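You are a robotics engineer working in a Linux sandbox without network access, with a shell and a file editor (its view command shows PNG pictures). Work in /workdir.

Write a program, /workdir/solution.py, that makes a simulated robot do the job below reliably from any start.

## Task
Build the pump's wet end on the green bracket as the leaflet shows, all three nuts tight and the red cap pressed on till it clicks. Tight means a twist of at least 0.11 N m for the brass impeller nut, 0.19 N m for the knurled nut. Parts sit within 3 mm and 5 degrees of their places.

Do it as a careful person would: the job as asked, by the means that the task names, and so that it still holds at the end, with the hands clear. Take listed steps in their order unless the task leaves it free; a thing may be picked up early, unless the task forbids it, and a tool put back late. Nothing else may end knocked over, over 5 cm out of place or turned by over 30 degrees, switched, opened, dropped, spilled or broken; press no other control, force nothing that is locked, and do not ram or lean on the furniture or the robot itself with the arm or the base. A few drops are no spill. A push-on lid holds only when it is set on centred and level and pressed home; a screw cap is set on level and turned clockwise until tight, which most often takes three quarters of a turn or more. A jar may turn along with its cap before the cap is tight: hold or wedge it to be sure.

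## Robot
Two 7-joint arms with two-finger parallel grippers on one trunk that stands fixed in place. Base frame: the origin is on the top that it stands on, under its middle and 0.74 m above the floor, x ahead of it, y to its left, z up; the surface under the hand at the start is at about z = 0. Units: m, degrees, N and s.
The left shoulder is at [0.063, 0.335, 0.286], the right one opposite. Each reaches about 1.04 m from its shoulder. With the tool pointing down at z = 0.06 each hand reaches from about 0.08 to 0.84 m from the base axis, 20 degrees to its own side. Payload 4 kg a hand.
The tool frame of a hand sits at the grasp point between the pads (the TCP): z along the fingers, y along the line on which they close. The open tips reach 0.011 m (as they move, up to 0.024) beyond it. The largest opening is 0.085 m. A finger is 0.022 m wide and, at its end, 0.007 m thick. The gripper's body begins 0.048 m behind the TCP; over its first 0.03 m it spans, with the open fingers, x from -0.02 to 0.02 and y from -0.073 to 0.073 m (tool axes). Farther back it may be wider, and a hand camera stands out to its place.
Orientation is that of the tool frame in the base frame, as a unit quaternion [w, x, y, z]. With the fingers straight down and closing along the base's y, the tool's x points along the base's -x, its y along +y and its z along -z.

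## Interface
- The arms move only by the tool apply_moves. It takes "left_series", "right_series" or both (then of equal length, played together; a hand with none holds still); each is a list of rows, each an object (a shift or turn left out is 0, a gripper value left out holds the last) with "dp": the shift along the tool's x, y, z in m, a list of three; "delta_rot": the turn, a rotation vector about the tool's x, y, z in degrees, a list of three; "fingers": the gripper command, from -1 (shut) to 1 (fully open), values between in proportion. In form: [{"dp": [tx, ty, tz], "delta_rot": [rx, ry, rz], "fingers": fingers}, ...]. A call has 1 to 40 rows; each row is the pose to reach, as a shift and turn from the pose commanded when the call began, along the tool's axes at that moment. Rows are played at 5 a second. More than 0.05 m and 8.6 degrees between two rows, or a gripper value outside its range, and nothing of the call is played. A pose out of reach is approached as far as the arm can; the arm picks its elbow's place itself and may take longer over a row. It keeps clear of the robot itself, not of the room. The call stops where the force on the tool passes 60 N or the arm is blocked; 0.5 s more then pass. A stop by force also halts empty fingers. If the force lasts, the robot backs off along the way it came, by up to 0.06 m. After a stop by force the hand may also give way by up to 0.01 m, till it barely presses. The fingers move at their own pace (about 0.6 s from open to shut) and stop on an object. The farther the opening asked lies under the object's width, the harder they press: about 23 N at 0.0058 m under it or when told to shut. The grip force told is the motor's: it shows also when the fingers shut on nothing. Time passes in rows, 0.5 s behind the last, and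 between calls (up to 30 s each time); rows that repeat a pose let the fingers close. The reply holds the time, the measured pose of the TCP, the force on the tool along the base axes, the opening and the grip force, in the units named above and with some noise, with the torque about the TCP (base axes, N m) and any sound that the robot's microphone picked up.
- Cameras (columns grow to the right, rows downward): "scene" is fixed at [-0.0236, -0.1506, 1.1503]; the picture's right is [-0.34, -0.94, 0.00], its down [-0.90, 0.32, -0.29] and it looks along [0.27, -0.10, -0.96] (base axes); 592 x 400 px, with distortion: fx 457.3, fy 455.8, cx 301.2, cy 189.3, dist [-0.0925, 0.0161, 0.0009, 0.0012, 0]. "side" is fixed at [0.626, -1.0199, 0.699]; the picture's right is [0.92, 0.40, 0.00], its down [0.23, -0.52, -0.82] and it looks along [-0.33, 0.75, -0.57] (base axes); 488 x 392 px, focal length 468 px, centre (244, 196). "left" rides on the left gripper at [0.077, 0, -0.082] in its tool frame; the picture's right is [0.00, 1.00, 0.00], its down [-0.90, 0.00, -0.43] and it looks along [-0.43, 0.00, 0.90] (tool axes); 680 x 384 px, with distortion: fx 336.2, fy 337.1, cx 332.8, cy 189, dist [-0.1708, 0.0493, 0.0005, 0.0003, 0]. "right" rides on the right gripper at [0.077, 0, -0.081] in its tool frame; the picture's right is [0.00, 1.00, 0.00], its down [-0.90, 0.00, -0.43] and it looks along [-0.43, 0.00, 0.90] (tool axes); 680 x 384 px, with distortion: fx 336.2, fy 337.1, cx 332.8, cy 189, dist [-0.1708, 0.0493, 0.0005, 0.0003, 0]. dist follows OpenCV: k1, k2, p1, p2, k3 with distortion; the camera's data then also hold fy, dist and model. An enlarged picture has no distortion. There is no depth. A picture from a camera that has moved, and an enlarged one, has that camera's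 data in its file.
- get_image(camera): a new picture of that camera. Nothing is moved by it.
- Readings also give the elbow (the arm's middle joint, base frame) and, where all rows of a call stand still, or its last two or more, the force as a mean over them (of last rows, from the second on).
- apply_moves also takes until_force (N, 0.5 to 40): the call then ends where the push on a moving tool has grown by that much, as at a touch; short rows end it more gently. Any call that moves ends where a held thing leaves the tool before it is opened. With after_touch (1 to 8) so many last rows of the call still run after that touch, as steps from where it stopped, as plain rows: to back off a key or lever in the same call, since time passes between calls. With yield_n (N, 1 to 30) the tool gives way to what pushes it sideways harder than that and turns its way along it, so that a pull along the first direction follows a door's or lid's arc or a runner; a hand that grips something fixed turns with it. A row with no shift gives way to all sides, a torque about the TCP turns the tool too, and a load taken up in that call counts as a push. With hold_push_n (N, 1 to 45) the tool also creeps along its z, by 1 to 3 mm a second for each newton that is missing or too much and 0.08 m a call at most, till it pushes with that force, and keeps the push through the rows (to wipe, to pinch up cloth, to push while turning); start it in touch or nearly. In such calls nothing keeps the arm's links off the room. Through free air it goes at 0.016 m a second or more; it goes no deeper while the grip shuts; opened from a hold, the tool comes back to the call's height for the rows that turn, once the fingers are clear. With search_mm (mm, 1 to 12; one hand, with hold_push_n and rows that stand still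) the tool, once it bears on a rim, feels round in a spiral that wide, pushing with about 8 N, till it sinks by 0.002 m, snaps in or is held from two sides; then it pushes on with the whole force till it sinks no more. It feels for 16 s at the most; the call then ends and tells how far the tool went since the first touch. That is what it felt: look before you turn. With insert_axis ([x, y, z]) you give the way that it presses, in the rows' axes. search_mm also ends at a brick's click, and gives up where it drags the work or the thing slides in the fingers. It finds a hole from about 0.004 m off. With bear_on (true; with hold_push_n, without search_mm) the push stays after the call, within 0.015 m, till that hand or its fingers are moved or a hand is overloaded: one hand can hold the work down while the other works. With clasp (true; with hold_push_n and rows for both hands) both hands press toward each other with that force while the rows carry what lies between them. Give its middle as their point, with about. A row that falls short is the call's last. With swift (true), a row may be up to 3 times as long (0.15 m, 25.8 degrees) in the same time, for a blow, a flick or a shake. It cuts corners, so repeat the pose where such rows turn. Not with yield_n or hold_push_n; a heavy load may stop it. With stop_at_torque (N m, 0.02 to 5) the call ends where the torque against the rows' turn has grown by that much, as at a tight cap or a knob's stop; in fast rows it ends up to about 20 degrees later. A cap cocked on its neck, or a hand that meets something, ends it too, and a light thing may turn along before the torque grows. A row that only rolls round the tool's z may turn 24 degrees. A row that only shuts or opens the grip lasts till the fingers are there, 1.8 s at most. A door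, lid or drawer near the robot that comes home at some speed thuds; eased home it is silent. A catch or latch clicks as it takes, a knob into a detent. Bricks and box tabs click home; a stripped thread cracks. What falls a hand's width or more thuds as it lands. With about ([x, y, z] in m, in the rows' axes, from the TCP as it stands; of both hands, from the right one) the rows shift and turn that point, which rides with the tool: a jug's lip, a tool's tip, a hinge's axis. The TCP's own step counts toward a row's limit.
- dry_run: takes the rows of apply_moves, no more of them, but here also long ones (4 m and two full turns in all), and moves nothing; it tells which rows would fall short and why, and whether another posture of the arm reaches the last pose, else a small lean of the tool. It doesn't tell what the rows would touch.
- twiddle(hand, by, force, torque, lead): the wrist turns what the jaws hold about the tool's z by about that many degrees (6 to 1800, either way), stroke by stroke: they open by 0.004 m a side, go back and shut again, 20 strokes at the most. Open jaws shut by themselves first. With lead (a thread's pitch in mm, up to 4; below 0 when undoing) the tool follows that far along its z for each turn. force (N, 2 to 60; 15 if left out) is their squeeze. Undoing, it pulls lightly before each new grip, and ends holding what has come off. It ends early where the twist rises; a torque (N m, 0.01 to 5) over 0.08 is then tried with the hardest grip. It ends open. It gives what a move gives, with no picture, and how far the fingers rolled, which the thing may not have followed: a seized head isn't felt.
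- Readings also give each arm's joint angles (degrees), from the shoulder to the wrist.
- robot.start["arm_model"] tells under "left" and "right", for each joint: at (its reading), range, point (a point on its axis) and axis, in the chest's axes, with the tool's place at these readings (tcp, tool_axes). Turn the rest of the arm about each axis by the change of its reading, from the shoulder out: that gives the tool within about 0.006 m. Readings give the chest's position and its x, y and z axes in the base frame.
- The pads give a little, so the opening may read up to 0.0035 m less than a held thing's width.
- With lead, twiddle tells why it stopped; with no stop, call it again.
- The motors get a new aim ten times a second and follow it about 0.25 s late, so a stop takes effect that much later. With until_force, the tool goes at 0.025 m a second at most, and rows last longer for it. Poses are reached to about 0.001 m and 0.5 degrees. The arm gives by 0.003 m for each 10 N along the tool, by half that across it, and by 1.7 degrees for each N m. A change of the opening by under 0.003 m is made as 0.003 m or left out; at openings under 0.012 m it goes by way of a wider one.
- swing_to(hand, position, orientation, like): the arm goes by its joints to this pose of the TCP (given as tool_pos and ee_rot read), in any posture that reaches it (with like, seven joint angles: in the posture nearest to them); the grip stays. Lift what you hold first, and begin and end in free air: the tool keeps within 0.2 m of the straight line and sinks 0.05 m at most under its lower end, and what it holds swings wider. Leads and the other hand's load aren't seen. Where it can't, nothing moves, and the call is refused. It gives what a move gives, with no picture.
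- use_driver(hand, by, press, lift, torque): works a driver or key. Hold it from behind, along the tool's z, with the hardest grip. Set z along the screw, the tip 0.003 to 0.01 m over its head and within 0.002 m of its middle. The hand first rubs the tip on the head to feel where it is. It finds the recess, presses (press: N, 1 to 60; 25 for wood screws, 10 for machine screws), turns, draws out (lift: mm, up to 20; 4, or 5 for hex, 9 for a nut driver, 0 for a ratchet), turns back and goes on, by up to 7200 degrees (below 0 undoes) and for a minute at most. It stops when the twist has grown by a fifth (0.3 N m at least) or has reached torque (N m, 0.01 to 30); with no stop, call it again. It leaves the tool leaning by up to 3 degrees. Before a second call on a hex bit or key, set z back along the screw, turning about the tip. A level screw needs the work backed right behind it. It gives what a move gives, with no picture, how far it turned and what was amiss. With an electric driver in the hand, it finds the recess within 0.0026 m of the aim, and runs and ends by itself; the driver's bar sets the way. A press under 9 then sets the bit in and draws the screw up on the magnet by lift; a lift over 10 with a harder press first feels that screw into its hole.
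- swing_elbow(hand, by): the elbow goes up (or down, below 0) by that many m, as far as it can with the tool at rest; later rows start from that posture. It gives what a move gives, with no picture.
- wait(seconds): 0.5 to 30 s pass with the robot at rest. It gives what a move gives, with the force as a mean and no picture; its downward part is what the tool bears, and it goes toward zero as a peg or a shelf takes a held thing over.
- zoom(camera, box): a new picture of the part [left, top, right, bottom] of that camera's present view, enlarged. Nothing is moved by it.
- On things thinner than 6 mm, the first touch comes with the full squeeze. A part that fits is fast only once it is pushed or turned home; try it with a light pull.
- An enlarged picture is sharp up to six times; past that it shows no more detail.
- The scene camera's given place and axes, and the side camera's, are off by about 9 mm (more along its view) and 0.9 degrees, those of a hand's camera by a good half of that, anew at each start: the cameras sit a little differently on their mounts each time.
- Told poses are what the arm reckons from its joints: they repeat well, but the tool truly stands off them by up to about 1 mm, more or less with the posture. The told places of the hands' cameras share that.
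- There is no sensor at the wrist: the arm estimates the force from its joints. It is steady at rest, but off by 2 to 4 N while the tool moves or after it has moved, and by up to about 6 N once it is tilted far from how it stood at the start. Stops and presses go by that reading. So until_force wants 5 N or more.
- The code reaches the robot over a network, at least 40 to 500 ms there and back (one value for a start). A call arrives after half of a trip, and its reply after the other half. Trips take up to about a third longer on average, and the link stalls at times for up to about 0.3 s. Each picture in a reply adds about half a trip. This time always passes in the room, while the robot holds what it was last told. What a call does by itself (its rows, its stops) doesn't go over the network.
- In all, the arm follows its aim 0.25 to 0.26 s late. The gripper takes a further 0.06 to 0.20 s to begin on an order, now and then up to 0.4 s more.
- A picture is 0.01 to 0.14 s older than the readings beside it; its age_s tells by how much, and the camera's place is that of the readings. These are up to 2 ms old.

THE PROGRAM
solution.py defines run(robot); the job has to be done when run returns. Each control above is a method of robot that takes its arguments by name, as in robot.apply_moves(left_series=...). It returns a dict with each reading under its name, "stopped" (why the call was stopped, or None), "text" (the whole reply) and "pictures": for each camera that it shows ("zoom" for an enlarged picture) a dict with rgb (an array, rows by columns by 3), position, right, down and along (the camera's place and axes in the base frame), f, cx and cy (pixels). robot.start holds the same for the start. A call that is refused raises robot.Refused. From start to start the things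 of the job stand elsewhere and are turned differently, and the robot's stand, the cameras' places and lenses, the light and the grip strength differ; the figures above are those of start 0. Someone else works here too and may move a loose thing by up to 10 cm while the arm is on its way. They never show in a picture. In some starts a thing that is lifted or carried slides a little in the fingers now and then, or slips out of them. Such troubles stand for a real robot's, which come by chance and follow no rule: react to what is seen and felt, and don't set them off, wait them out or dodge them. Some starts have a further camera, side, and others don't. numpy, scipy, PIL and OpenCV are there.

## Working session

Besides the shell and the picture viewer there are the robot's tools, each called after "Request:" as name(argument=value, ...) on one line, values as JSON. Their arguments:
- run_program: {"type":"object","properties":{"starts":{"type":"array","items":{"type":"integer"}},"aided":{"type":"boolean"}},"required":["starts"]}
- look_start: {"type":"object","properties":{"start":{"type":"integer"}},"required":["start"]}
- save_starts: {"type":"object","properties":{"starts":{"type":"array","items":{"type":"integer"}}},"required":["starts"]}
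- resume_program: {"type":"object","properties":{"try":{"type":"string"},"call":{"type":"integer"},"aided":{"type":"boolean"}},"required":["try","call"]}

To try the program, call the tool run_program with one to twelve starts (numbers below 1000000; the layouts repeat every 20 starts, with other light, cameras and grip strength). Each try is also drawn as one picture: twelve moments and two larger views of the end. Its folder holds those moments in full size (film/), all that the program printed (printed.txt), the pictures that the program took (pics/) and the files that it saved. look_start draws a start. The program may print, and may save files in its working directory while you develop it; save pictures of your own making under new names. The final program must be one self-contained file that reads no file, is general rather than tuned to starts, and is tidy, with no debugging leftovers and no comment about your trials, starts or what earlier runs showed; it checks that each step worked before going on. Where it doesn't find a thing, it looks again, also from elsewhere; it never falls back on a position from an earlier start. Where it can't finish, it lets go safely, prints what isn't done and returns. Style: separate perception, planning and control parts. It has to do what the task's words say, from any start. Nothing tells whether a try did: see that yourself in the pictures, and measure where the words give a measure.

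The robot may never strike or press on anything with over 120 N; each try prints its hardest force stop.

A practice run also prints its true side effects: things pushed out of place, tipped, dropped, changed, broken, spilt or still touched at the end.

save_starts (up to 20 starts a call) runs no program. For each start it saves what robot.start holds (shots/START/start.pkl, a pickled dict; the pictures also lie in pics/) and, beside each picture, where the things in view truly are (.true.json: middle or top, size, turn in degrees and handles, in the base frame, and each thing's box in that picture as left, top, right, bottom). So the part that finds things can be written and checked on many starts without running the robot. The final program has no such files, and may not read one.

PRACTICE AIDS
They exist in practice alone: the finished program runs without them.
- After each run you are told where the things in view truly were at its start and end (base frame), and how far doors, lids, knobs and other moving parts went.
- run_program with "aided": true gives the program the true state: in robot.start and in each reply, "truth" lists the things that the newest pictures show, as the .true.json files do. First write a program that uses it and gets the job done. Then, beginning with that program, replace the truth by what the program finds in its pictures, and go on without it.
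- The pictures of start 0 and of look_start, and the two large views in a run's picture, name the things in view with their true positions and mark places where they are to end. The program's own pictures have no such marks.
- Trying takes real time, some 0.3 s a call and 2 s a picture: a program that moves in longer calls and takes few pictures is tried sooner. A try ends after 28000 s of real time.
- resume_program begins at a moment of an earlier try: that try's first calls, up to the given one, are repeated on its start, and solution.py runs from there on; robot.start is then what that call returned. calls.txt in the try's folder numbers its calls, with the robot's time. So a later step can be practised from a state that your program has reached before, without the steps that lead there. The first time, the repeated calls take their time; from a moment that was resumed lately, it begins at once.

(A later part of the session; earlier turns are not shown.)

View /workdir/tmp/m431b.png

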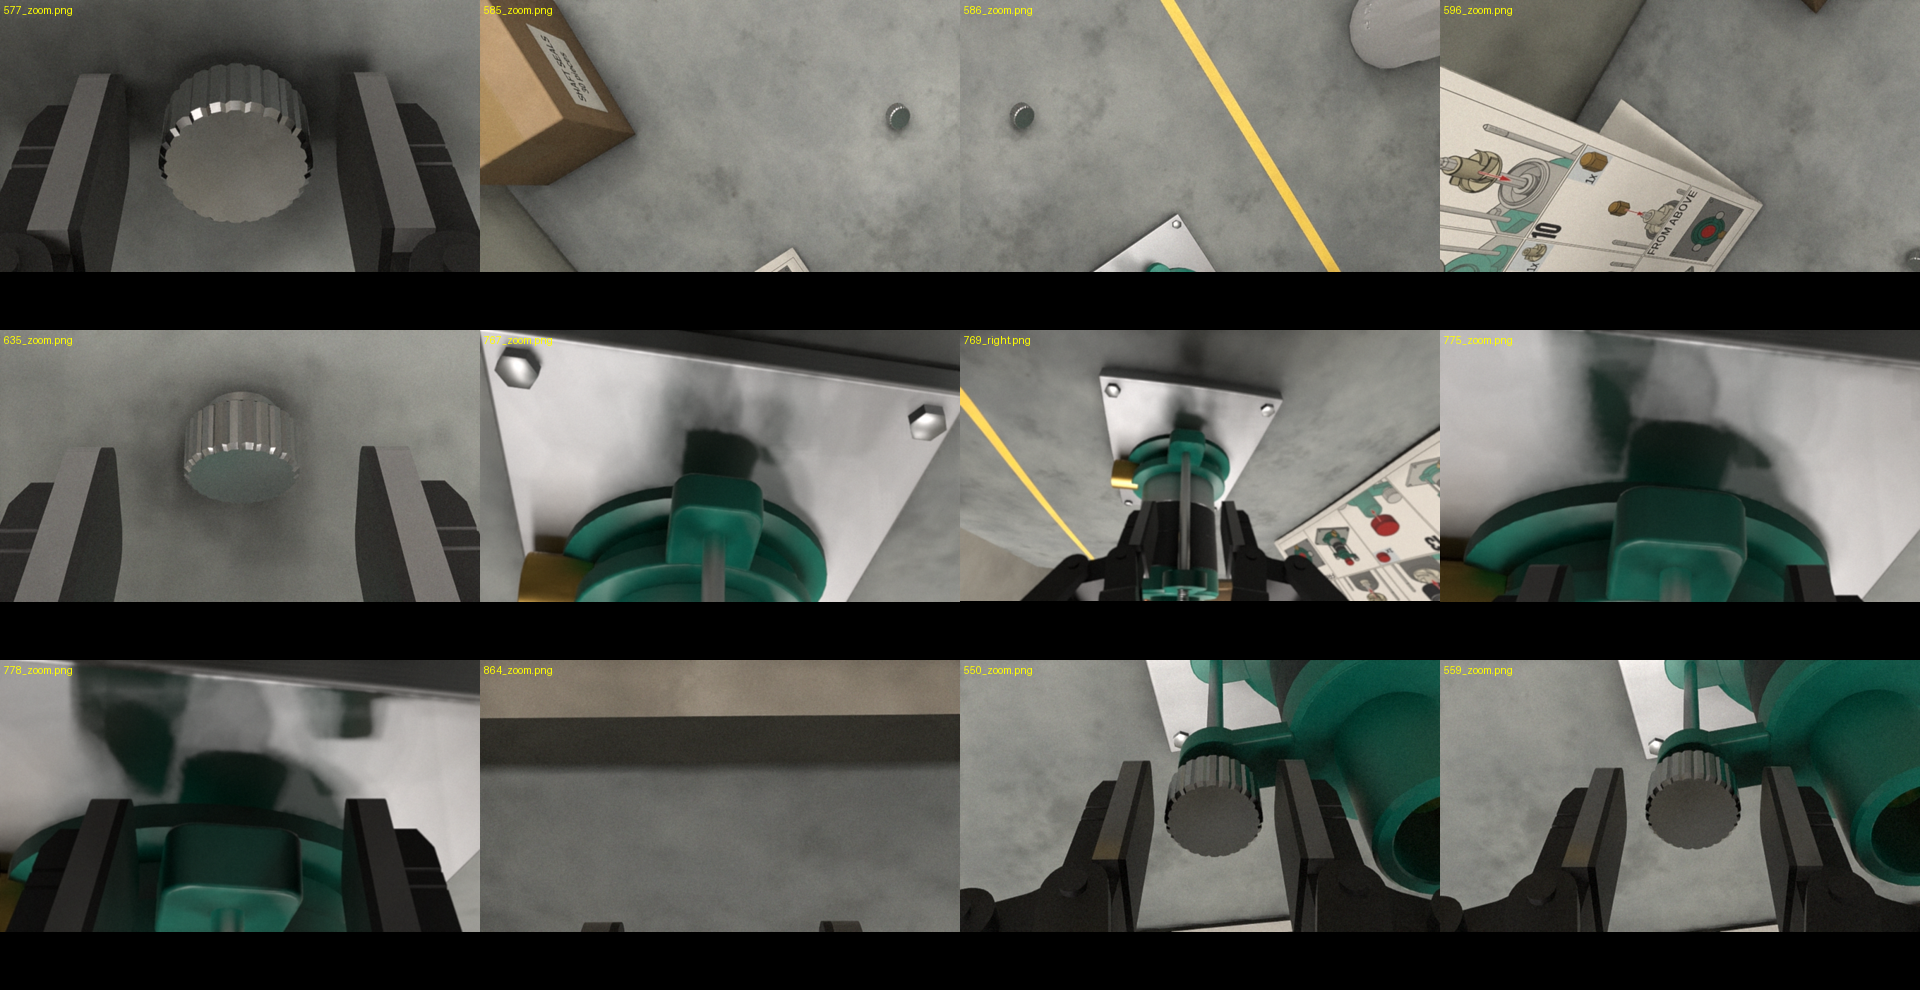

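```bash
cd /workdir && sed -n 316,470p solution.py
```

```text
def brass_nut_shape():
    shape = Shape().hexagon(16, 12).hexagon(16, 0).circle(7.4, 14)
    shape.tube(0, 8, 0, 12).tube(0, 7.4, 12, 14).tube(0, 3.5, 14, 16.5)
    for i in range(6):
        corner = direction(60 * i) * 16 / np.sqrt(3)
        shape.line(corner, corner + UP * 12, 4)
    return shape


def brass_nut_flank():
    """The nut as it lies on a flat: the edges of its upper half, and its dome."""
    shape = Shape().circle(4, 0).tube(0, 8.6, 0, 12).arc(7, 14.3, 60, 240)
    corners = [direction(angle) * 16 / np.sqrt(3) for angle in (60, 120, 180, 240)]
    for a, b in zip(corners, corners[1:]):
        shape.line(a, b, 7).line(a + UP * 12, b + UP * 12, 7)
    for corner in corners:
        shape.line(corner, corner + UP * 12, 9)
    for side in (direction(60), direction(240)):
        shape.line(side * 7.6 + UP * 12, side * 7 + UP * 14.3, 3).line(side * 7 + UP * 14.3, side * 3.5 + UP * 16.5, 5)
    return shape.line(direction(60) * 3.5 + UP * 16.5, direction(240) * 3.5 + UP * 16.5, 5)


def knurled_nut_shape():
    """The flat lands of its 24 teeth, on the top face, under the chamfer and at the lower end."""
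    shape = Shape().tube(0, 11.6, 5, 17).tube(0, 12.3, 5, 16).tube(0, 7.8, 0, 5)
    for r, z in ((11.6, 17), (12.45, 16), (12.45, 5)):
        for tooth in range(0, 360, 15):
            shape.line(direction(tooth - 3.75) * r + UP * z, direction(tooth + 3.75) * r + UP * z, 2)
    return shape


def knurled_nut_flank():
    """The nut from its side, where the grooves between its teeth show best."""
    shape = Shape().drum(12.3, 5.5, 16.5).drum(7.9, 0, 5).circle(3.3, 0)
    for tooth in range(0, 360, 12):
        shape.line(direction(tooth) * 12.3 + UP * 5, direction(tooth) * 12.3 + UP * 17, 7)
    return shape


def bracket_shape():
    """The bracket on its plate. Its x axis runs through the studs, and the brass outlet points along its -y."""
    shape = Shape().circle(39.3, 33.8).circle(46.3, 12.4).circle(23, 36).circle(3, 136).circle(4, 134.3)
    shape.tube(0, 39.3, 12, 33.8).tube(0, 46.3, 9, 12.4).tube(0, 5.5, 34, 124).tube(0, 4, 124, 134.3)
    corners = [(89.3, 59.3, 9.4), (-89.3, 59.3, 9.4), (-89.3, -59.3, 9.4), (89.3, -59.3, 9.4)]
    for a, b in zip(corners, corners[1:] + corners[:1]):
        shape.line(a, b, 30)
    for stud in ((52, 0), (-52, 0)):
        shape.flank(3, 45, 126, 16, stud).circle(1.9, 130, stud).tube(0, 3, 30, 129, stud).tube(0, 12, 20, 32, stud)
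    return shape.flank(4, 126, 134, 5).tube(0, 13, 10, 34, (0, -48))


BRACKET = Kind("bracket", bracket_shape(), metres((39.3, 33.8), (24, 35)), metres(32, 34), "green", 108 * MM, SHAFT_TOP,
               0, 0, 360)
CERAMIC = Kind("ceramic seal ring",
               Shape().circle(6.5, 8.9).circle(13, 8.7).circle(13, 5).circle(13.1, 0).tube(6.4, 13, 0, 8.9),
               metres((6.5, 8.9), (13, 8.7)), metres(9.8, 9), "plain", 13 * MM, 9 * MM, 26 * MM, 1.5 * MM,
               mark=Shape().circle(6.5, 8.9), dark_foot=True)
SPRING = Kind("spring seal",
              Shape().circle(6.3, 16.5).circle(12, 16.4).circle(11.9, 0).tube(6.3, 11.9, 0, 16.5),
              metres((6.3, 16.5), (12, 16.4)), metres(9.3, 16.5), "plain", 12 * MM, 16.5 * MM, 24 * MM, 2 * MM,
              mark=Shape().circle(6.3, 16.5), dark_foot=True)
CHAMBER = Kind("seal chamber",
               Shape().circle(22.6, 26.8).circle(30, 23.7).circle(30, 0).circle(26, 24).flank(30, 3, 21, 5)
               .tube(26, 30, 0, 23.7).tube(22.6, 25.5, 17.5, 26.8),
               metres((22.6, 26.8), (30, 23.7)), metres(28, 24), "plain", 30 * MM, 27 * MM, 60 * MM, 7 * MM, lean=20)
IMPELLER = Kind("impeller",
                Shape().circle(9.5, 21.7).circle(21.9, 2).hexagon(10.6, 22).tube(5.3, 9.5, 0, 22).tube(5.3, 21.9, 0, 2),
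                metres((9.5, 21.7), (21.9, 2)), metres(7.8, 22), "plain", 22 * MM, 22 * MM, 18 * MM, 11.5 * MM, 60,
                mark=Shape().circle(9.5, 21.7).flank(9.5, 12, 20, 8), flats=True)
DIFFUSER = Kind("diffuser ring",
                Shape().circle(22.6, 24.7).circle(30, 21.9).circle(30, 0).circle(26, 22).circle(11.7, 15.9)
                .flank(30, 3, 19, 5).tube(26, 30, 0, 21.9).tube(22.6, 25.5, 12.5, 24.7),
                metres((30, 21.9), (11.7, 15.9)), metres(28, 22), "plain", 30 * MM, 25 * MM, 60 * MM, 14 * MM,
                mark=Shape().circle(11.7, 15.9).tube(22.6, 25, 0, 24.7))
BRASS_NUT = Kind("brass nut", brass_nut_shape(),
                 metres((7.4, 14), (8.6, 10)), metres(4.5, 15.5), "brass", 9.2 * MM, 16.5 * MM, 16 * MM, 2 * MM, 60,
                 flats=True)
COVER = Kind("inlet cover", cover_shape(),
             metres((12.7, 54), (30, 13.5)), metres(15, 54), "green", 63 * MM, 54 * MM, 34 * MM, 30 * MM, 180)
KNURLED_NUT = Kind("knurled nut", knurled_nut_shape(),
                   metres((11.8, 16.5), (12.2, 5)), metres(7, 17), "plain", 12.5 * MM, 17 * MM, 24.8 * MM, 4.5 * MM, 15,
                   faint=True)
CAP = Kind("red cap",
           Shape().circle(20.2, 14.3).circle(20.3, 0).flank(20.3, 2, 12, 4).tube(0, 20.2, 0, 14.3),
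           metres((20.2, 14.3),), metres(12, 15), "red", 20.5 * MM, 15 * MM, 40.5 * MM, 3 * MM)

PARTS = (CERAMIC, SPRING, CHAMBER, IMPELLER, DIFFUSER, BRASS_NUT, COVER, KNURLED_NUT, CAP)
NUTS = (BRASS_NUT, KNURLED_NUT)
CASINGS = (CHAMBER, DIFFUSER, COVER)  # these are not guided by the shaft, but drop over a low spigot
TIPPED = (*tipped(CERAMIC, (92, 180), 4.5, 26,
                  Shape().drum(13, 0, 8.7).circle(13, 5).circle(6.5, 8.9).circle(6.6, 0), neck=5),
          *tipped(SPRING, (90, 180), 8, 24,
                  Shape().drum(11.9, 0, 16.4).circle(11.9, 4).circle(6.3, 16.5).circle(6.3, 0), neck=4),
          *tipped(CHAMBER, (90, 180), 12, 60, casing_flank(23.7, 26.8).circle(22.6, 17.5)),
          *tipped(DIFFUSER, (90,), 11, 60,
                  casing_flank(21.9, 24.7).circle(11.7, 15.9).circle(12.9, 12.5).tube(12, 26, 12.5, 15.9)),
          *tipped(DIFFUSER, (180,), 11, 60,
                  Shape().drum(30, 0, 21.9).circle(26, 0).circle(12.9, 12.5), Shape().circle(12.9, 12.5)),
          *tipped(IMPELLER, (90, 133, 180), 2, 44,
                  Shape().circle(21.9, 0).circle(5.7, 0).circle(9.5, 21.7).flank(9.5, 10, 21, 10), neck=5),
          *tipped(BRASS_NUT, (90,), 6, 18, brass_nut_flank(), spin=30, neck=6),
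          *tipped(BRASS_NUT, (146,), 6, 18, brass_nut_shape().circle(4, 0), Shape().circle(4, 0), spin=30),
          *tipped(BRASS_NUT, (180,), 6, 16, brass_nut_shape().circle(4, 0), Shape().circle(4, 0)),
          *tipped(COVER, (108,), 40, 34, cover_shape().circle(30, 0).circle(25.5, 0), spin=90),
          *tipped(KNURLED_NUT, (48, 90), 10.5, 24.8, knurled_nut_flank(), Shape().drum(7.9, 0, 5), neck=3),
          *tipped(KNURLED_NUT, (180,), 10.5, 24.8,
                  Shape().circle(12, 5).circle(7.8, 0).circle(3.3, 0), Shape().circle(7.8, 0).circle(3.3, 0)),
          *tipped(CAP, (90, 180), 7.5, 40.5,
                  Shape().drum(20.3, 0, 14.5).circle(17.4, 0), Shape().circle(17.4, 0), neck=3))


@dataclass(frozen=True, eq=False)
class Step:
    """A step of the leaflet: a part, and its seat in the bracket's frame."""
    kind: Kind
    seat: Pose
    entry: float = SHAFT_TOP  # the height of the tip that the part goes over
    pitch: float = 0.0        # of a nut's thread, in mm
    torque: float = 0.0       # the twist from which a nut counts as tight, in N m
    lead_in: float = 0.0      # how far at least a nut drops over the tip before its thread takes


def seat_at(x, z, yaw=0.0):
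    return Pose.upright([x * MM, 0, z * MM], yaw)


STEPS = (Step(CERAMIC, seat_at(0, 34)),
         Step(SPRING, seat_at(0, 43)),
         Step(CHAMBER, seat_at(0, 34)),
         Step(IMPELLER, seat_at(0, 59.5, 30)),
         Step(DIFFUSER, seat_at(0, 58)),
         Step(IMPELLER, seat_at(0, 81.5, 30)),
         Step(DIFFUSER, seat_at(0, 80)),
         Step(IMPELLER, seat_at(0, 103.5, 30)),
         Step(BRASS_NUT, seat_at(0, 125), pitch=1.25, torque=0.11, lead_in=2.2 * MM),
         Step(COVER, seat_at(0, 102)),
         Step(KNURLED_NUT, seat_at(52, 118), STUD_TOP, pitch=1.0, torque=0.19, lead_in=4.2 * MM),
         Step(KNURLED_NUT, seat_at(-52, 118), STUD_TOP, pitch=1.0, torque=0.19, lead_in=4.2 * MM),
         Step(CAP, seat_at(0, 144), INLET_TOP))
COVER_NUTS = [step for step in STEPS if step.kind is KNURLED_NUT]

# The leaflet's frame stands under its middle, with x along its foot and y toward its back.
LEAFLET_SIZE = np.array([0.42, 0.193, 0.265])
LEAFLET_FOOT = np.array([0, -LEAFLET_SIZE[1] / 2, 0])
LEAFLET_RISE = np.array([0, 0.153, LEAFLET_SIZE[2]])  # from its foot to its top edge
# The wall rises right behind the leaflet, and cartons may line it on both sides, from this corner on.
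CARTON_CORNER = np.array([0.37, -0.09, 0.125])
PLATE_TOP = 10 * MM
PLATE = np.array([[-0.09, -0.06, -PLATE_TOP], [0.09, 0.06, PLATE_TOP]])  # the bracket's, in its frame
PLATE_RIMS = [np.where(np.arange(3) == axis, end, PLATE) for end in PLATE for axis in (0, 1)]

# The robot's own foot, flange and slanting post, as upright cylinders (x, y, radius, top), and the plate over the foot.
ROBOT_STAND = ((0, 0, 0.048, 0.11), (-0.09, 0, 0.04, 0.11),
```

```bash
cd /workdir && sed -n 700,1010p solution.py
```

```text
    (w, h), (x, y) = np.round(size * share), size - np.round(size * share)
    return [[int(left), int(top), int(left + w), int(top + h)] for top in (0, y) for left in (0, x)]


# ======================================================================================
# Perception: finding the bracket, the parts and the furniture
# ======================================================================================

@dataclass(eq=False)
class Thing:
    kind: Kind
    pose: Pose
    score: float = 1.0
    doubted: bool = False  # whether tries to take it have come to nothing

    @property
    def is_sure(self):
        return self.score >= 0.42 and not self.doubted

    @property
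    def is_propped(self):
        """Whether it leans on something."""
        return self.pose.tilt > 7

    @property
    def footing(self):
        """The pose that it would have if it did not lean."""
        if not self.is_propped:
            return self.pose
        ground = max(0.0, self.pose.out(self.kind.hull)[:, 2].min())
        return Pose.upright(self.pose.out(UP * self.kind.height / 2), self.pose.yaw).at_height(ground)

    def rests_like(self, other):
        turned = self.kind.lies and abs(wrap(self.pose.yaw - other.pose.yaw)) > 25
        return self.kind is other.kind and not turned and (self.pose.inverse() @ other.pose).tilt < 7


def has_colour(colours, name):
    """Which of the RGB values pass for the named colour, whatever the light."""
    r, g, b = np.moveaxis(np.asarray(colours, float) + 2, -1, 0)
    high, low = np.maximum(np.maximum(r, g), b), np.minimum(np.minimum(r, g), b)
    return {"green": lambda: (g > 1.13 * r) & (g > 0.95 * b) & (b > r),
            "red": lambda: (r > 1.35 * g) & (r > 1.35 * b) & (g < 1.3 * b),
            "brass": lambda: (r > 1.35 * b) & (g > 1.2 * b) & (r > 0.98 * g),
            "plain": lambda: high < 1.6 * low}[name]()


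def colour_share(view, thing, colour):
    """How much of the part's top shows this colour."""
    colours = view.colours(thing.pose.out(ring_points(*thing.kind.face)))
    return float(has_colour(colours, colour).mean()) if len(colours) >= 6 else 0.0


class TopView:
    """A picture laid out on a level plane, in which level circles are round and can be searched for."""
    HEIGHT = 16 * MM

    def __init__(self, view, spread=1.15):
        self.view, self.eye = view, view.camera.p
        far = spread * self.eye[2]
        ground = np.r_[self.eye[:2], self.HEIGHT] + shift_grid(far, far / 40)
        ground = ground[view.lens.holds(view.pixels(ground))]
        self.empty = len(ground) < 4
        if self.empty:
            return
        self.step = max(0.7 * MM, 0.9 / view.scale(ground.mean(0)))
        self.origin = ground[:, :2].min(0) - far / 40
        xs, ys = (np.arange(a, b, self.step) for a, b in zip(self.origin, ground[:, :2].max(0) + far / 40))
        pixels = view.pixels(np.stack(np.meshgrid(xs, ys, [self.HEIGHT]), -1)[:, :, 0])
        shown = cv2.erode(view.shows(pixels).astype(np.uint8), np.ones((3, 3), np.uint8))
        self.field = edge_field(sample(view.tone(0.8), pixels), 3.5) * shown[..., None]

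    def ring_scores(self, radius, height):
        """For each cell, how well a circle over it, at that height, is borne out."""
        grow = (self.eye[2] - self.HEIGHT) / (self.eye[2] - height)
        cells = radius * grow / self.step
        y, x = np.mgrid[-int(cells) - 2:int(cells) + 3, -int(cells) - 2:int(cells) + 3]
        band, angle = np.clip(1.2 - np.abs(np.hypot(x, y) - cells), 0, 1), 2 * np.arctan2(y, x)
        scores = sum(cv2.filter2D(self.field[..., i], -1, band * wave / band.sum(), borderType=cv2.BORDER_CONSTANT)
                     for i, wave in enumerate((np.cos(angle), np.sin(angle))))
        shift = (self.eye[:2] - self.origin) / self.step * (1 - grow)
        return cv2.warpAffine(scores, np.c_[np.eye(2) * grow, shift], scores.shape[::-1],
                              flags=cv2.INTER_LINEAR | cv2.WARP_INVERSE_MAP)

    def peaks(self, kind, scores, least, apart):
        """Parts at the cells that score best within so many cells round them, best first."""
        best_around = cv2.dilate(scores, np.ones((int(apart) * 2 + 1,) * 2, np.uint8))
        rows, columns = np.nonzero((scores > least) & (scores >= best_around))
        things = [Thing(kind, Pose([*(self.origin + self.step * np.array([c, r])), 0]), float(scores[r, c]))
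                  for r, c in zip(rows, columns)]
        return sorted(things, key=lambda thing: -thing.score)

    def candidates(self, kind, least, most=5):
        """Where a part of this kind may stand, going by its circles and its colour."""
        if self.empty:
            return []
        scores = np.mean([self.ring_scores(*ring) for ring in kind.rings], axis=0)
        things = self.peaks(kind, scores, least, kind.rings[0][0] / self.step)[:40]
        return [thing for thing in things if colour_share(self.view, thing, kind.colour) > 0.5][:most]

    def lumps(self, kind, most=8):
        """Where a part of this kind may lie in any way, going by edges of all directions that crowd together."""
        if self.empty:
            return []
        size = min(kind.radius, 0.03) / self.step
        field = self.field * np.linalg.norm(self.field, axis=-1, keepdims=True)
        crowd = cv2.GaussianBlur(np.linalg.norm(field, axis=-1), (0, 0), 0.8 * size)
        drift = cv2.GaussianBlur(field, (0, 0), 0.8 * size)
        return self.peaks(kind, (crowd - 0.8 * np.linalg.norm(drift, axis=-1)) * size / 15, 0.15, size)[:most]


def fit_standing(views, kind, near, span=3 * MM):
    """The part within span of a pose, as the pictures show it. On its side, it points about as the pose does."""
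    finest = max(0.4 * MM, 0.7 / views[0].scale(near.p))
    grain, pose = max(finest, span / 12), near
    if kind.lies:
        pose = best_of(views, kind.shape, pose, shift_grid(span, 1.5 * grain), np.arange(-45, 45, 7.5), 1.5 * grain)
        pose = best_of(views, kind.shape, pose, shift_grid(5 * MM, grain / 2), np.arange(-4, 5, 2), grain / 2)
    else:
        pose = best_of(views, kind.shape, pose, shift_grid(span, grain), grain=grain)
        if kind.period:
            turns = np.arange(0, kind.period, min(4.0, kind.period / 6))
            pose = best_of(views, kind.shape, pose, shift_grid(3 * grain, grain), turns, grain)
            pose = best_of(views, kind.shape, pose, shift_grid(2 * grain, finest), np.arange(-7.5, 7.5, 2.5), finest)
    pose = refine(views, kind.shape, pose, [2, 2, 0.7, 0, 0, 4 if kind.period else 0])
    return Thing(kind, pose, match_score(views, kind.shape, pose))


def fit_propped(view, kind, near, span):
    """The part within span of a pose on the ground, leaning any way on something that it has fallen against."""
    grain, rim, toward_eye = max(1.5 * MM, span / 8), min(kind.radius, 30 * MM), view.camera.p - near.p
    tilts = [turn(hinge) for hinge in shift_grid(40, 8) if 7 < length(hinge) < 42]
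    poses = [Pose(near.p + UP * rim * length(R[:2, 2]) - R[:, 2] * [1, 1, 0] * kind.height / 2, R)
             for R in tilts if R[:, 2] @ toward_eye > 0.45 * length(toward_eye)]
    pose = best_among([view], kind.shape, poses or [near], shift_grid(span, grain), 1.5 * grain)
    pose = refine([view], kind.shape, pose, [3, 3, 3, 8, 8, 0], (3, 2, 1.2))
    if kind.period:
        pose = best_of([view], kind.shape, pose, shift_grid(MM, MM), np.arange(0, kind.period, 4.0), MM)
    pose = refine([view], kind.shape, pose, [2, 2, 3, 4, 4, 4 if kind.period else 0])
    return Thing(kind, pose, match_score([view], kind.shape, pose))


LOOK_ALIKES = ((CERAMIC, SPRING, KNURLED_NUT), (CHAMBER, DIFFUSER))


def has_dark_foot(view, kind, pose):
    """Whether a seal in this pose is darker round its foot than round its top or, seen end on, than the bench."""
    eye = pose.into(view.camera.p)
    if length(eye[:2]) > 0.36 * abs(eye[2]):
        flank = np.array([direction(heading(eye) + by) * kind.radius + UP * z
                          for by in range(-60, 61, 6) for z in metres(1, 2, 3)])
        foot, other, rank = flank, flank + UP * (kind.height - 4 * MM), 85
    else:
        foot, other, rank = ring_points(9.5 * MM, 0), ring_points(1.5 * kind.radius, kind.height), 50
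    foot, other = (view.colours(pose.out(points)) for points in (foot, other))
    return bool(foot.size and other.size and np.percentile(foot, rank) < 0.75 * np.percentile(other, rank))


def shows_hole(view, nut):
    """Whether a brass nut has its hole up. Its dome may show a round edge too, but gleams within it."""
    hole, face = (view.colours((nut.pose @ nut.kind.attitude).out(ring_points(radius, 0))) for radius in metres(2.3, 6))
    is_dark = bool(hole.size and face.size and hole.mean() < face.mean())
    return is_dark and match_score([view], nut.kind.mark, nut.pose) > 0.45


def shows_mark(view, thing):
    """Whether the view shows the part's mark; None if it has none in sight."""
    kind = thing.kind
    if kind is not kind.part and kind.part.dark_foot:
        return has_dark_foot(view, kind.part, thing.pose @ kind.attitude)
    if kind.mark and kind.part is BRASS_NUT:
        return shows_hole(view, thing)
    if kind.mark and len(view.edges(kind.mark, thing.pose)[0]) > 0.6 * len(kind.mark.points):
        return match_score([view], kind.mark, thing.pose) > (0.12 if kind.lies else 0.25)
    return None


def is_in_plain_sight(view, thing):
    """Whether most of the edges that face the camera are in sight, enclose its colour and are more than a line."""
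    facing, _ = thing.kind.shape.edges_seen_from(thing.pose.into(view.camera.p))
    points, pixels, normals = view.edges(thing.kind.shape, thing.pose)
    if len(points) <= 0.65 * len(facing):
        return False
    inside = view.colours(thing.pose.out(0.85 * points + 0.15 * points.mean(0)))
    across, along = np.linalg.eigvalsh(normals.T * view.agreement(pixels, normals) @ normals)
    return has_colour(inside, thing.kind.colour).sum() > len(inside) / 2 and across > 0.018 * along


def is_borne_out(view, thing, least_if_faint=0.28):
    """Whether the view shows the part's edges, and its mark if that is in sight."""
    return (thing.is_sure or thing.kind.faint and thing.score > least_if_faint) and shows_mark(view, thing) is not False


def recognise(view, guesses, span, possible):
    """Which of the possible kinds stands where the guesses say: one that they name, one like it, or None."""
    places = {guess.kind.part: guess.footing for guess in guesses[::-1]}
    for guess, family in product(guesses, LOOK_ALIKES):
        if guess.kind.part in family:
            places = {**dict.fromkeys(family, guess.footing), **places}
    kinds = [kind for kind in possible if kind.part in places]
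    fits = [fit_standing([view], kind, places[kind.part].nudged([0, 0, 0, 0, 0, by]), span)
            for kind in kinds for by in (range(0, 360, 90) if kind.lies else (0,))]
    if all(fit.score < 0.7 for fit in fits):
        may_lean = {kind.part for kind in kinds if kind.lies} - set(NUTS)
        leaning = [fit_propped(view, kind, places[kind.part], span)
                   for kind in kinds if kind.part in may_lean and not kind.lies]
        fits += [fit for fit in leaning if fit.is_propped and fit.score > 0.55]

    def merit(fit):
        lies_as_before = fit.kind.lies and fit.rests_like(guesses[0])
        marked = bool(shows_mark(view, fit))
        return fit.score + fit.kind.mark_worth * marked + 0.07 * lies_as_before - 0.15 * fit.is_propped
    plausible = [fit for fit in fits if is_in_plain_sight(view, fit) and is_borne_out(view, fit)]
    return max(plausible, key=merit, default=None)


def make_out(view, known):
    """A faint part right where it is known to stand, though it may hardly show in the hand's shadow; or None."""
    seen = fit_standing([view], known.kind, known.pose)
    return seen if known.kind.faint and known.is_sure and is_borne_out(view, seen, 0.16) else None


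def fit_bracket(view, near):
    """The bracket near a place, or None. The brass outlet tells its front from its back."""
    grain = max(1.5 * MM, 1 / view.scale(near.p))
    pose = best_of([view], BRACKET.shape, near, shift_grid(2 * grain, grain), np.arange(0, 180, 2.0), 2 * grain)
    pose = refine([view], BRACKET.shape, pose, [5, 5, 10, 1, 1, 3], (4, 2, 1))
    on_the_bench = pose.p - (view.camera.p - pose.p) * pose.p[2] / view.camera.p[2]
    pose = Pose.upright(on_the_bench * [1, 1, 0], pose.yaw)
    outlet = box_points((-0.008, -0.056, 0.03), (0.008, -0.044, 0.03), 0.004)
    choices = [pose, pose.nudged([0, 0, 0, 0, 0, 180])]
    brass = [has_colour(view.colours(choice.out(outlet)), "brass").sum() / len(outlet) for choice in choices]
    if max(brass) < 0.25 + min(brass):
        return None
    pose = choices[int(np.argmax(brass))]
    fitted = refine([view], BRACKET.shape, pose, [5, 5, 10, 1, 1, 3], (2, 1))
    return Thing(BRACKET, pose, match_score([view], BRACKET.shape, fitted))


def find_bracket(views):
    """The bracket's pose as the best of these views shows it, or None."""
    found = [fit_bracket(view, near.pose) for view in views for near in TopView(view).candidates(BRACKET, 0.2, 3)]
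    found = [thing for thing in found if thing and thing.score > 0.35]
    return max(found, key=lambda thing: thing.score).pose if found else None


def fit_bracket_closely(view, shape, near, span):
    """The bracket within span of a pose, free to seem tilted and raised, as it does to a camera that sits askew."""
    ray = near.out(UP * 0.03) - view.camera.p
    fits = []
    for depth in (0, 0.012, -0.012, 0.024, -0.024):
        pose = near.shifted(ray / length(ray) * depth)
        pose = best_of([view], shape, pose, shift_grid(span, 2 * MM), np.arange(-4, 5, 2), 2.5 * MM)
        pose = refine([view], shape, pose, [4, 4, 8, 1.5, 1.5, 2], (3, 2, 1.2, 0.6, 0.4))
        fits.append(Thing(BRACKET, pose, match_score([view], shape, pose)))
        if fits[-1].score > 0.68:
            break
    return max(fits, key=lambda fit: fit.score)


def refit_bracket(view, shape, known):
    """The bracket's pose that puts the tip of its shaft where this view has it."""
    pose = refine([view], shape, known, [1, 1, 0.5, 0.2, 0.2, 0.3])
    if match_score([view], shape, pose) < 0.35:
        return known
    return Pose.upright(pose.out(UP * SHAFT_TOP) * [1, 1, 0], pose.yaw)


def fit_held(view, thing):
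    """A part in the fingers as the view shows it, given the pose in the tool frame from which it may have slid."""
    kind, before = thing.kind, view.tool @ thing.pose
    in_place = best_of([view], kind.shape, before, shift_grid(1.6 * MM, 0.4 * MM))
    slides = shift_grid(6 * MM, 0.5 * MM, view.tool.R.T[::2]) + view.tool.R[:, 2] * 3 * MM
    pads = view.tool.out([0, 0, tip_reach(kind.grip_width) - 4 * MM])
    fits = []
    for swing in (None, 0, -5, 5, -11, 11):
        swivel = turn(view.tool.R[:, 1] * (swing or 0))
        swung = Pose(pads + swivel @ (before.p - pads), swivel @ before.R)
        pose = in_place if swing is None else best_of([view], kind.shape, swung, slides)
        pose = refine([view], kind.shape, pose, [2, 2, 1, 2, 2, 3 if kind.period else 0])
        fits.append(Thing(kind, view.tool.inverse() @ pose, match_score([view], kind.shape, pose)))
    return max(fits, key=lambda fit: fit.score + 0.08 * (fit is fits[0]))


def fit_seated(view, kind, seat, others):
    """A part at or above its seat as the view shows it; others are the things round it."""
    shape = kind.shape.among([(other.kind.shape, seat.inverse() @ other.pose) for other in others])
    heights = np.arange(-4, max(20, (SHAFT_TOP - seat.p[2]) / MM), 0.5)[:, None] * MM * UP
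    turns = np.arange(0, kind.period, kind.period / 12) if kind in NUTS else (0.0,)
    pose = best_of([view], shape, seat, heights, turns, MM)
    pose = refine([view], shape, pose, [0.4, 0.4, 2, 1, 1, 3 if kind.period else 0])
    return Thing(kind, pose, match_score([view], shape, pose))


def is_on_the_work(view, thing):
    """Whether the view bears out a part on its seat. The cover's bare ear is round like a knurled nut, but green."""
    is_the_ear = thing.kind is KNURLED_NUT and colour_share(view, thing, COVER.colour) > 0.15
    return is_borne_out(view, thing, 0.16) and not is_the_ear


def fit_leaflet(views, near, span, turns):
    """The leaflet near a pose, by its outline, which is brighter inside than outside; with a score from 0 to 1."""
    half, slope = np.array([LEAFLET_SIZE[0] / 2, 0, 0]), LEAFLET_RISE / length(LEAFLET_RISE)
    rim, inward = [], []
    for share in np.linspace(0.03, 0.97, 20):
        foot, middle = LEAFLET_FOOT + half * (2 * share - 1), LEAFLET_FOOT + LEAFLET_RISE * share
        rim += [foot, foot + LEAFLET_RISE, middle - half, middle + half]
        inward += [slope, -slope, [1, 0, 0], [-1, 0, 0]]
    rim, inward = np.array(rim), np.array(inward) * 0.005
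    step = max(0.003, span / 30)
    shifts, best, best_score = shift_grid(span, step, near.R.T[:2]), near, -1.0
```

```bash
cd /workdir && grep -n "no longer as it was" solution.py; sed -n 1960,2300p solution.py
```

```text
2217:            raise Trouble("it is no longer as it was")
2227:                raise Trouble("it is no longer as it was")
            self.active = hand
        elif hand.twist > MOST_TWIST and not hand.held:
            self.go_home(hand)

    def travel(self, hand, goal, rest=0):
        self.engage(hand)
        self.go(hand, goal, rest)

    def turn_eye(self, hand, point, yaw, lean, distance):
        """Turns the hand's camera on a point, from about the side that is asked. Returns whether that could be done."""
        self.engage(hand)
        poses = plan_eyes(hand.arm, self.room, hand.mount, point, yaw, lean, distance)
        return any(self.try_to_go(hand, pose) for pose in islice(poses, 8))


class Scout:
    """Finds out where things are, and enters them in the room."""

    def __init__(self, crew):
        self.crew, self.room, self.hands = crew, crew.room, list(crew.hands.values())
        pictures = crew.link.readings["pictures"]
        self.fixed_cameras = {name: Lens(picture) for name, picture in pictures.items() if name not in SIDES}

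    def fixed_view(self, camera, box=None):
        if box:
            picture = self.crew.link.call("zoom", camera=camera, box=box)["pictures"]["zoom"]
        else:
            picture = self.crew.link.call("get_image", camera=camera)["pictures"][camera]
        return View(picture, told_camera(picture))

    def wide_views(self):
        return [self.fixed_view(camera) for camera in self.fixed_cameras] + [hand.look() for hand in self.hands]

    def enlarged_views(self):
        return [self.fixed_view(camera, box)
                for camera, lens in self.fixed_cameras.items() for box in tile_boxes(lens.size)]

    def map_bench(self):
        """Finds the bracket and the leaflet, and takes the arms out of the way."""
        self.room.bracket, views = self.seek_bracket()
        self.place_leaflet(views, self.room.bracket.nudged([0, 300, 0, 0, 0, 0]))
        self.crew.park_both()

    def seek_bracket(self):
        """Returns the bracket's pose and the views taken. Till it is found, the hands only draw back and turn."""
        for turn_by in (0, 0, 45, -45, 90, -90, None):
            views = self.wide_views()
            bracket = find_bracket(views[-2:]) or find_bracket(self.enlarged_views())
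            if bracket:
                return bracket, views
            for hand in self.hands if turn_by is not None else ():
                now = hand.arm.polar(hand.aim)
                drawn_back = np.r_[min(now[0], 0.3), now[1], HOME_HEIGHT, now[3:]]
                turned = np.r_[drawn_back[:3], 180 + turn_by, 0] if now[0] < 0.31 else drawn_back
                hand.follow(sweep(hand.arm, [now, drawn_back, turned]), rest=3)
        raise Trouble("the bracket is nowhere to be seen")

    def place_leaflet(self, views, near):
        leaflet, _ = fit_leaflet(views, near, 0.15, np.arange(-9, 10, 3))
        self.room.leaflet, _ = fit_leaflet(views, leaflet, 0.02, np.arange(-3, 4))

    def bracket_shape(self, bracket):
        return BRACKET.shape.among([(thing.kind.shape, bracket.inverse() @ thing.pose) for thing in self.room.built])

    def calibrate(self, hand):
        """Looks at the bracket from several sides, to learn how the hand's camera sits and where the bracket is."""
        if hand.bracket:
            return
        near, sightings, span = self.room.bracket, [], 0.04
        hand.opening = WIDEST
        for yaw, lean in ROUND_THE_BRACKET:
            if not self.crew.turn_eye(hand, near.out([0, 0, 0.06]), yaw, lean, 0.29):
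                continue
            low, high = (-0.07 - span, -0.05 - span, 0), (0.07 + span, 0.05 + span, SHAFT_TOP)
            view = hand.look(near.out(box_points(low, high)))
            seen = fit_bracket_closely(view, self.bracket_shape(near), near, span)
            if seen.score > 0.45:
                sightings.append((view.camera, view.camera.inverse() @ seen.pose))
                near, span = Pose.upright(seen.pose.p * [1, 1, 0], seen.pose.yaw), 0.02
            answers = [solve_mount(chosen, near) for chosen in combinations(sightings, 4)]
            mount_error, bracket, miss = min(answers, key=lambda answer: answer[2], default=(None, None, np.inf))
            if miss < 0.5 * MM:
                first = not any(other.bracket for other in self.hands)
                hand.mount_error, hand.bracket, self.room.bracket = mount_error, bracket, bracket
                if first:
                    self.check_leaflet(hand)
                return
        raise Trouble(f"the {hand.side} camera's views of the bracket do not agree")

    def check_leaflet(self, hand):
        """Looks at the leaflet with a camera that is known to be true."""
        leaflet = self.room.leaflet
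        yaw = (leaflet.yaw + 90 - heading(leaflet.p - hand.arm.shoulder)) % 360
        if self.crew.turn_eye(hand, leaflet.out([0, -0.07, 0.04]), np.clip(yaw, 110, 250), 0, 0.45):
            self.place_leaflet([hand.look()], leaflet)

    def mask(self, view):
        """Marks what hides the bench in a view. While a fallen part is missing, the plate's top counts as bench."""
        profile = (LEAFLET_FOOT * 1.06, -LEAFLET_FOOT, LEAFLET_FOOT + LEAFLET_RISE * [1, 1, 1.03])
        corners = [point + [sign * 0.51 * LEAFLET_SIZE[0], 0, 0] for sign in (1, -1) for point in profile]
        view.cover(self.room.leaflet.out(np.vstack([np.linspace(a, b, 12) for a, b in product(corners, corners)])))
        for box in PLATE_RIMS if self.misses_any(self.room.upset) else [PLATE]:
            view.cover(self.room.bracket.out(box_points(box[0] * [1, 1, 0] - MM, box[1] + MM)))
        view.cover(box_points(*STAND_PLATE, 0.02))
        for thing in [Thing(BRACKET, self.room.bracket)] + self.room.built:
            for drum in thing.kind.drums:
                view.cover(thing.pose.out(drum))
        for x, y, radius, top in self.room.robot:
            view.cover(np.vstack([ring_points(radius, z, 8) for z in np.linspace(0, top, 12)]) + [x, y, 0])
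        return view

    def missing(self, kind):
        """How many parts of a kind are neither built in nor known to be on the bench."""
        return self.room.unbuilt(kind) - len(self.room.known(kind))

    def misses_any(self, kinds):
        return any(self.missing(kind) > 0 for kind in kinds)

    def identify(self, hand, guesses):
        """Takes an enlarged look at a place; returns the part that stands there, or None."""
        largest = max(guesses, key=lambda guess: guess.kind.radius)
        span = 12 * MM if any(guess.kind in self.room.upset for guess in guesses) else 4 * MM
        return recognise(self.mask(hand.look_at(largest, span + 4 * MM)), guesses, span, self.room.possible())

    def scan(self, hand, views):
        """Enters the parts that these views of the hand's camera show."""
        guesses = []
        for top, kind in product([TopView(self.mask(view)) for view in views], filter(self.room.unbuilt, PARTS)):
            guesses += top.candidates(kind, 0.28 if kind.faint else 0.45)
            if kind in self.room.upset and self.missing(kind) > 0:
                guesses += top.lumps(kind)
        guesses = [replace(guess, pose=self.room.resting_pose(guess.pose, views[0].camera.p)) for guess in guesses]
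        guesses.sort(key=lambda guess: -guess.score)
        for sign, known in self.room.cartons.items():
            self.room.cartons[sign] = free_of_cartons(views, self.room.leaflet, sign, known)
        while guesses:
            place = guesses[0].pose.p
            here = [guess for guess in guesses if length(guess.pose.p - place) < 12 * MM]
            guesses = [guess for guess in guesses if guess not in here]
            on_free_bench = self.room.gaps(place[None] + UP * 0.005, self.room.robot)[0] > -0.02
            is_new = all(length(thing.pose.p - place) > min(thing.kind.radius, 0.022) + 0.008
                         for thing in self.room.known())
            thing = self.identify(hand, here) if on_free_bench and is_new else None
            if thing:
                self.enter(thing)

    def enter(self, thing):
        """Adds a part to the room. If that makes one too many stand upright, the nearest has been moved there."""
        distance = lambda other: length(other.pose.p - thing.pose.p)
        self.room.loose = [other for other in self.room.loose if other.is_sure or distance(other) > 0.02]
        thing.doubted = len(self.room.misses_at(thing)) >= 2
        others = [other for other in self.room.known(thing.kind) if other.kind is thing.kind]
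        if thing.is_sure and len(others) >= self.room.unbuilt(thing.kind) > 0:
            self.room.loose.remove(min(others, key=distance))
        self.room.loose.append(thing)

    def survey(self, kinds, around, height, looks):
        """Looks over the bench, outward from a place, until no part of these kinds is missing."""
        cells = self.room.free_cells()
        worth = np.exp(-np.linalg.norm(cells - around * [1, 1, 0], axis=1) / 0.15)
        for _ in range(looks):
            if not self.misses_any(kinds):
                return
            hands = sorted(self.hands, key=lambda hand: hand is not self.crew.active)
            hand, pose = plan_lookout(hands, self.room, cells, worth, height)
            if hand is None:
                return
            self.calibrate(hand)
            hand.opening = WIDEST
            self.crew.engage(hand)
            eye = (pose @ hand.mount).p
            near = np.linalg.norm((cells - eye)[:, :2], axis=1) < eye[2]
            worth[near] *= 0.7
            if self.crew.try_to_go(hand, pose):
                views = [hand.zoom(box) for box in tile_boxes(hand.lens.size)]
                self.scan(hand, views)
                patches = cells[:, None] + ring_points(0.025, 0.01, 6)
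                shown = np.any([view.shows(view.pixels(patches)).all(1) for view in views], axis=0)
                worth[near & shown & self.room.in_sight(eye, cells)] *= 0.02

    def search_round_bracket(self, kind):
        """Looks for a part on and beside the bracket's plate, where it may be hidden from all sides but one."""
        hand, bracket = self.crew.active, self.room.bracket
        for yaw, lean in ROUND_THE_BRACKET[:4]:
            if self.missing(kind) > 0 and self.crew.turn_eye(hand, bracket.p, yaw, lean, 0.35):
                self.scan(hand, [hand.look(bracket.out(box_points(*PLATE * 1.4)))])


# ======================================================================================
# Control: fetching the parts
# ======================================================================================

class Picker:
    """Takes parts from the bench."""

    def __init__(self, crew, scout):
        self.crew, self.scout, self.room = crew, scout, crew.room

    def fetch(self, kind):
        """Returns a hand that holds such a part as it is to be fitted; till then, it is set down and taken anew."""
        if self.scout.missing(kind) > 0:
            self.search(kind)
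        things = self.likely(kind) or [thing for thing in self.room.loose if thing.kind.part is kind]
        for _ in range(4):
            if self.pick_up(things).suits:
                return self.crew.active
            things = [self.set_down(self.crew.active)]
        raise Trouble("it cannot be taken as it has to be fitted")

    def likely(self, kind):
        """The parts of a kind that are worth a try."""
        undoubted = [thing for thing in self.room.loose if thing.kind.part is kind and not thing.doubted]
        return self.room.known(kind) or undoubted

    def search(self, kind):
        """Looks for a part round the working hand and the bracket; failing that, takes stock of the whole bench."""
        self.room.upset.add(kind)
        self.scout.survey([kind], self.crew.active.pose.p, 0.3, 3)
        self.scout.search_round_bracket(kind)
        if not self.likely(kind):
            self.crew.go_home(self.crew.active)
            for thing in self.room.loose:
                thing.score = 0.0
            self.scout.survey(PARTS, self.room.bracket.p, 0.34, 14)

    def forget(self, things):
        self.room.loose = [other for other in self.room.loose
                           if all(length(other.pose.p - thing.pose.p) > 0.012 for thing in things)]

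    def approach(self, things):
        """Brings a hand, the working one if it can, over one of the things, for the best grasp that can be made."""
        costs = {grasp: grasp.cost for thing in things for grasp in plan_grasps(self.crew.arms, self.room, thing)}
        for _ in range(min(len(costs), 50)):
            idle = {side for side, hand in self.crew.hands.items() if hand is not self.crew.active}
            grasp = min(costs, key=lambda grasp: costs[grasp] + 12 * (grasp.side in idle))
            costs = {other: cost + other.likeness(grasp) for other, cost in costs.items() if other is not grasp}
            hand = self.crew.hands[grasp.side]
            self.scout.calibrate(hand)
            self.crew.engage(hand)
            hand.opening = grasp.opening
            if self.crew.try_to_go(hand, grasp.hover, [grasp.pose]):
                return hand, grasp
        self.forget(things)
        self.room.misses += [Grasp(thing, "", 0, 0) for thing in things] * 2
        raise Trouble("none is to be seen within reach")

    def spot(self, hand, grasp):
        """Looks what stands under the hovering hand. Returns the grasp, set right by what is seen."""
        thing = grasp.thing
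        view = hand.look_at(thing, 10 * MM)
        seen = recognise(view, [thing], 8 * MM, self.room.possible()) or make_out(view, thing)
        if seen and length(seen.pose.p - thing.pose.p) > 3 * MM:
            seen = recognise(hand.look_at(seen, 10 * MM), [seen], 8 * MM, self.room.possible()) or seen
        self.forget([thing])
        if seen:
            self.scout.enter(seen)
        if not (seen and seen.rests_like(thing)):
            raise Trouble("it is no longer as it was")
        return grasp.adjusted(seen)

    def spot_closely(self, hand, grasp):
        """Looks once more at an upright part that the fingers have come near to."""
        thing = grasp.thing
        if thing.kind in PARTS:
            seen = fit_standing([hand.look_at(thing)], thing.kind, thing.pose)
            if seen.score < 0.55 * min(thing.score, 0.7):
                self.forget([thing])
                raise Trouble("it is no longer as it was")
            thing.pose = seen.pose
        return grasp.adjusted(thing)

    def pick_up(self, things):
        hand, grasp = self.approach(things)
        try:
            grasp = self.take(hand, self.spot(hand, grasp))
        except Trouble:
            self.room.misses.append(grasp)
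            raise
        self.room.misses = [miss for miss in self.room.misses if miss not in self.room.misses_at(grasp.thing)]
        on_the_work = grasp.thing.pose.p[2] > 2 * PLATE_TOP
        hand.move(grasp.pose.shifted(UP * max(HOVER, on_the_work * (SHAFT_TOP + 0.015 - grasp.thing.pose.p[2]))))
        return grasp

    def take(self, hand, grasp):
        """Goes down from over a part and shuts the fingers on it."""
        thing, kind = grasp.thing, grasp.thing.kind
        self.scout.scan(hand, [hand.look()])
        if self.room.clearance(grasp.pose.out(hand.body), thing) < -MM:
            raise Trouble("something stands in the way")
        over = grasp.pose.shifted(UP * (kind.height - kind.grip_level + 0.006))
        hand.descend(over, 2 * MM)
        hand.settle(over, within=0.7 * MM)
        grasp = self.spot_closely(hand, grasp)
        hand.descend(grasp.pose, MM)
        hand.move(hand.aim, rest=1)
        self.spot_closely(hand, grasp)
        hand.set_opening(0)
        self.forget([thing])
        if not grasp.has_caught(hand.width):
            hand.set_opening(grasp.opening)
            raise Trouble("the fingers missed it")
        hand.held, hand.grip = Thing(kind.part, hand.pose.inverse() @ thing.pose @ kind.attitude), hand.width
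        hand.held.pose.p[1] -= hand.held.pose.out(UP * kind.part.height / 2)[1]
        return grasp

    def set_down(self, hand):
        """Leaves the held part in a free place, upright if the hand can lean that far."""
        leans = [lean for _, lean in plan_righting(hand.held.pose)]
        if leans[0] > 25:
            self.crew.go_home(hand, 25)
        plan = partial(plan_set_downs, self.crew.arms, hand.side, self.room, hand.held, hand.body)
        goals = (goal for spare, lean in product((50, 1000), leans) for goal in islice(plan(lean, spare), 25))
        goal = next((goal for goal in goals if self.crew.try_to_go(hand, goal.shifted(UP * 0.02), [goal])), None)
        if goal is None:
            raise Trouble("there is no free place to set it down")
        hand.lower(goal.shifted(-UP * 2 * MM), 6, goal.p[2] + 2 * MM, step=0.005)
        thing = at_rest(hand.held.kind, hand.load)
        hand.let_go()
        self.room.loose.append(thing)
        hand.move(hand.aim.shifted(UP * HOVER))
        return thing


# ======================================================================================
# Control: fitting the parts
# ======================================================================================

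OVER_THE_WORK = 0.18        # the height of a hand that looks at the work
SIDES_OF_VIEW = (0, -35, 35, -70)  # turns of that hand; bright steel looks different from each side
LOWEST_TURNING_TIPS = 0.128  # lower than this, fingers that turn a knurled nut would meet the cover's inlet


def is_seated(seen, step):
    return bool(seen) and seen.pose.p[2] < step.seat.p[2] + 2.8 * MM


class Fitter:
    """Puts parts on the bracket and makes them fast."""

    def __init__(self, crew, scout):
        self.crew, self.scout, self.room = crew, scout, crew.room
```

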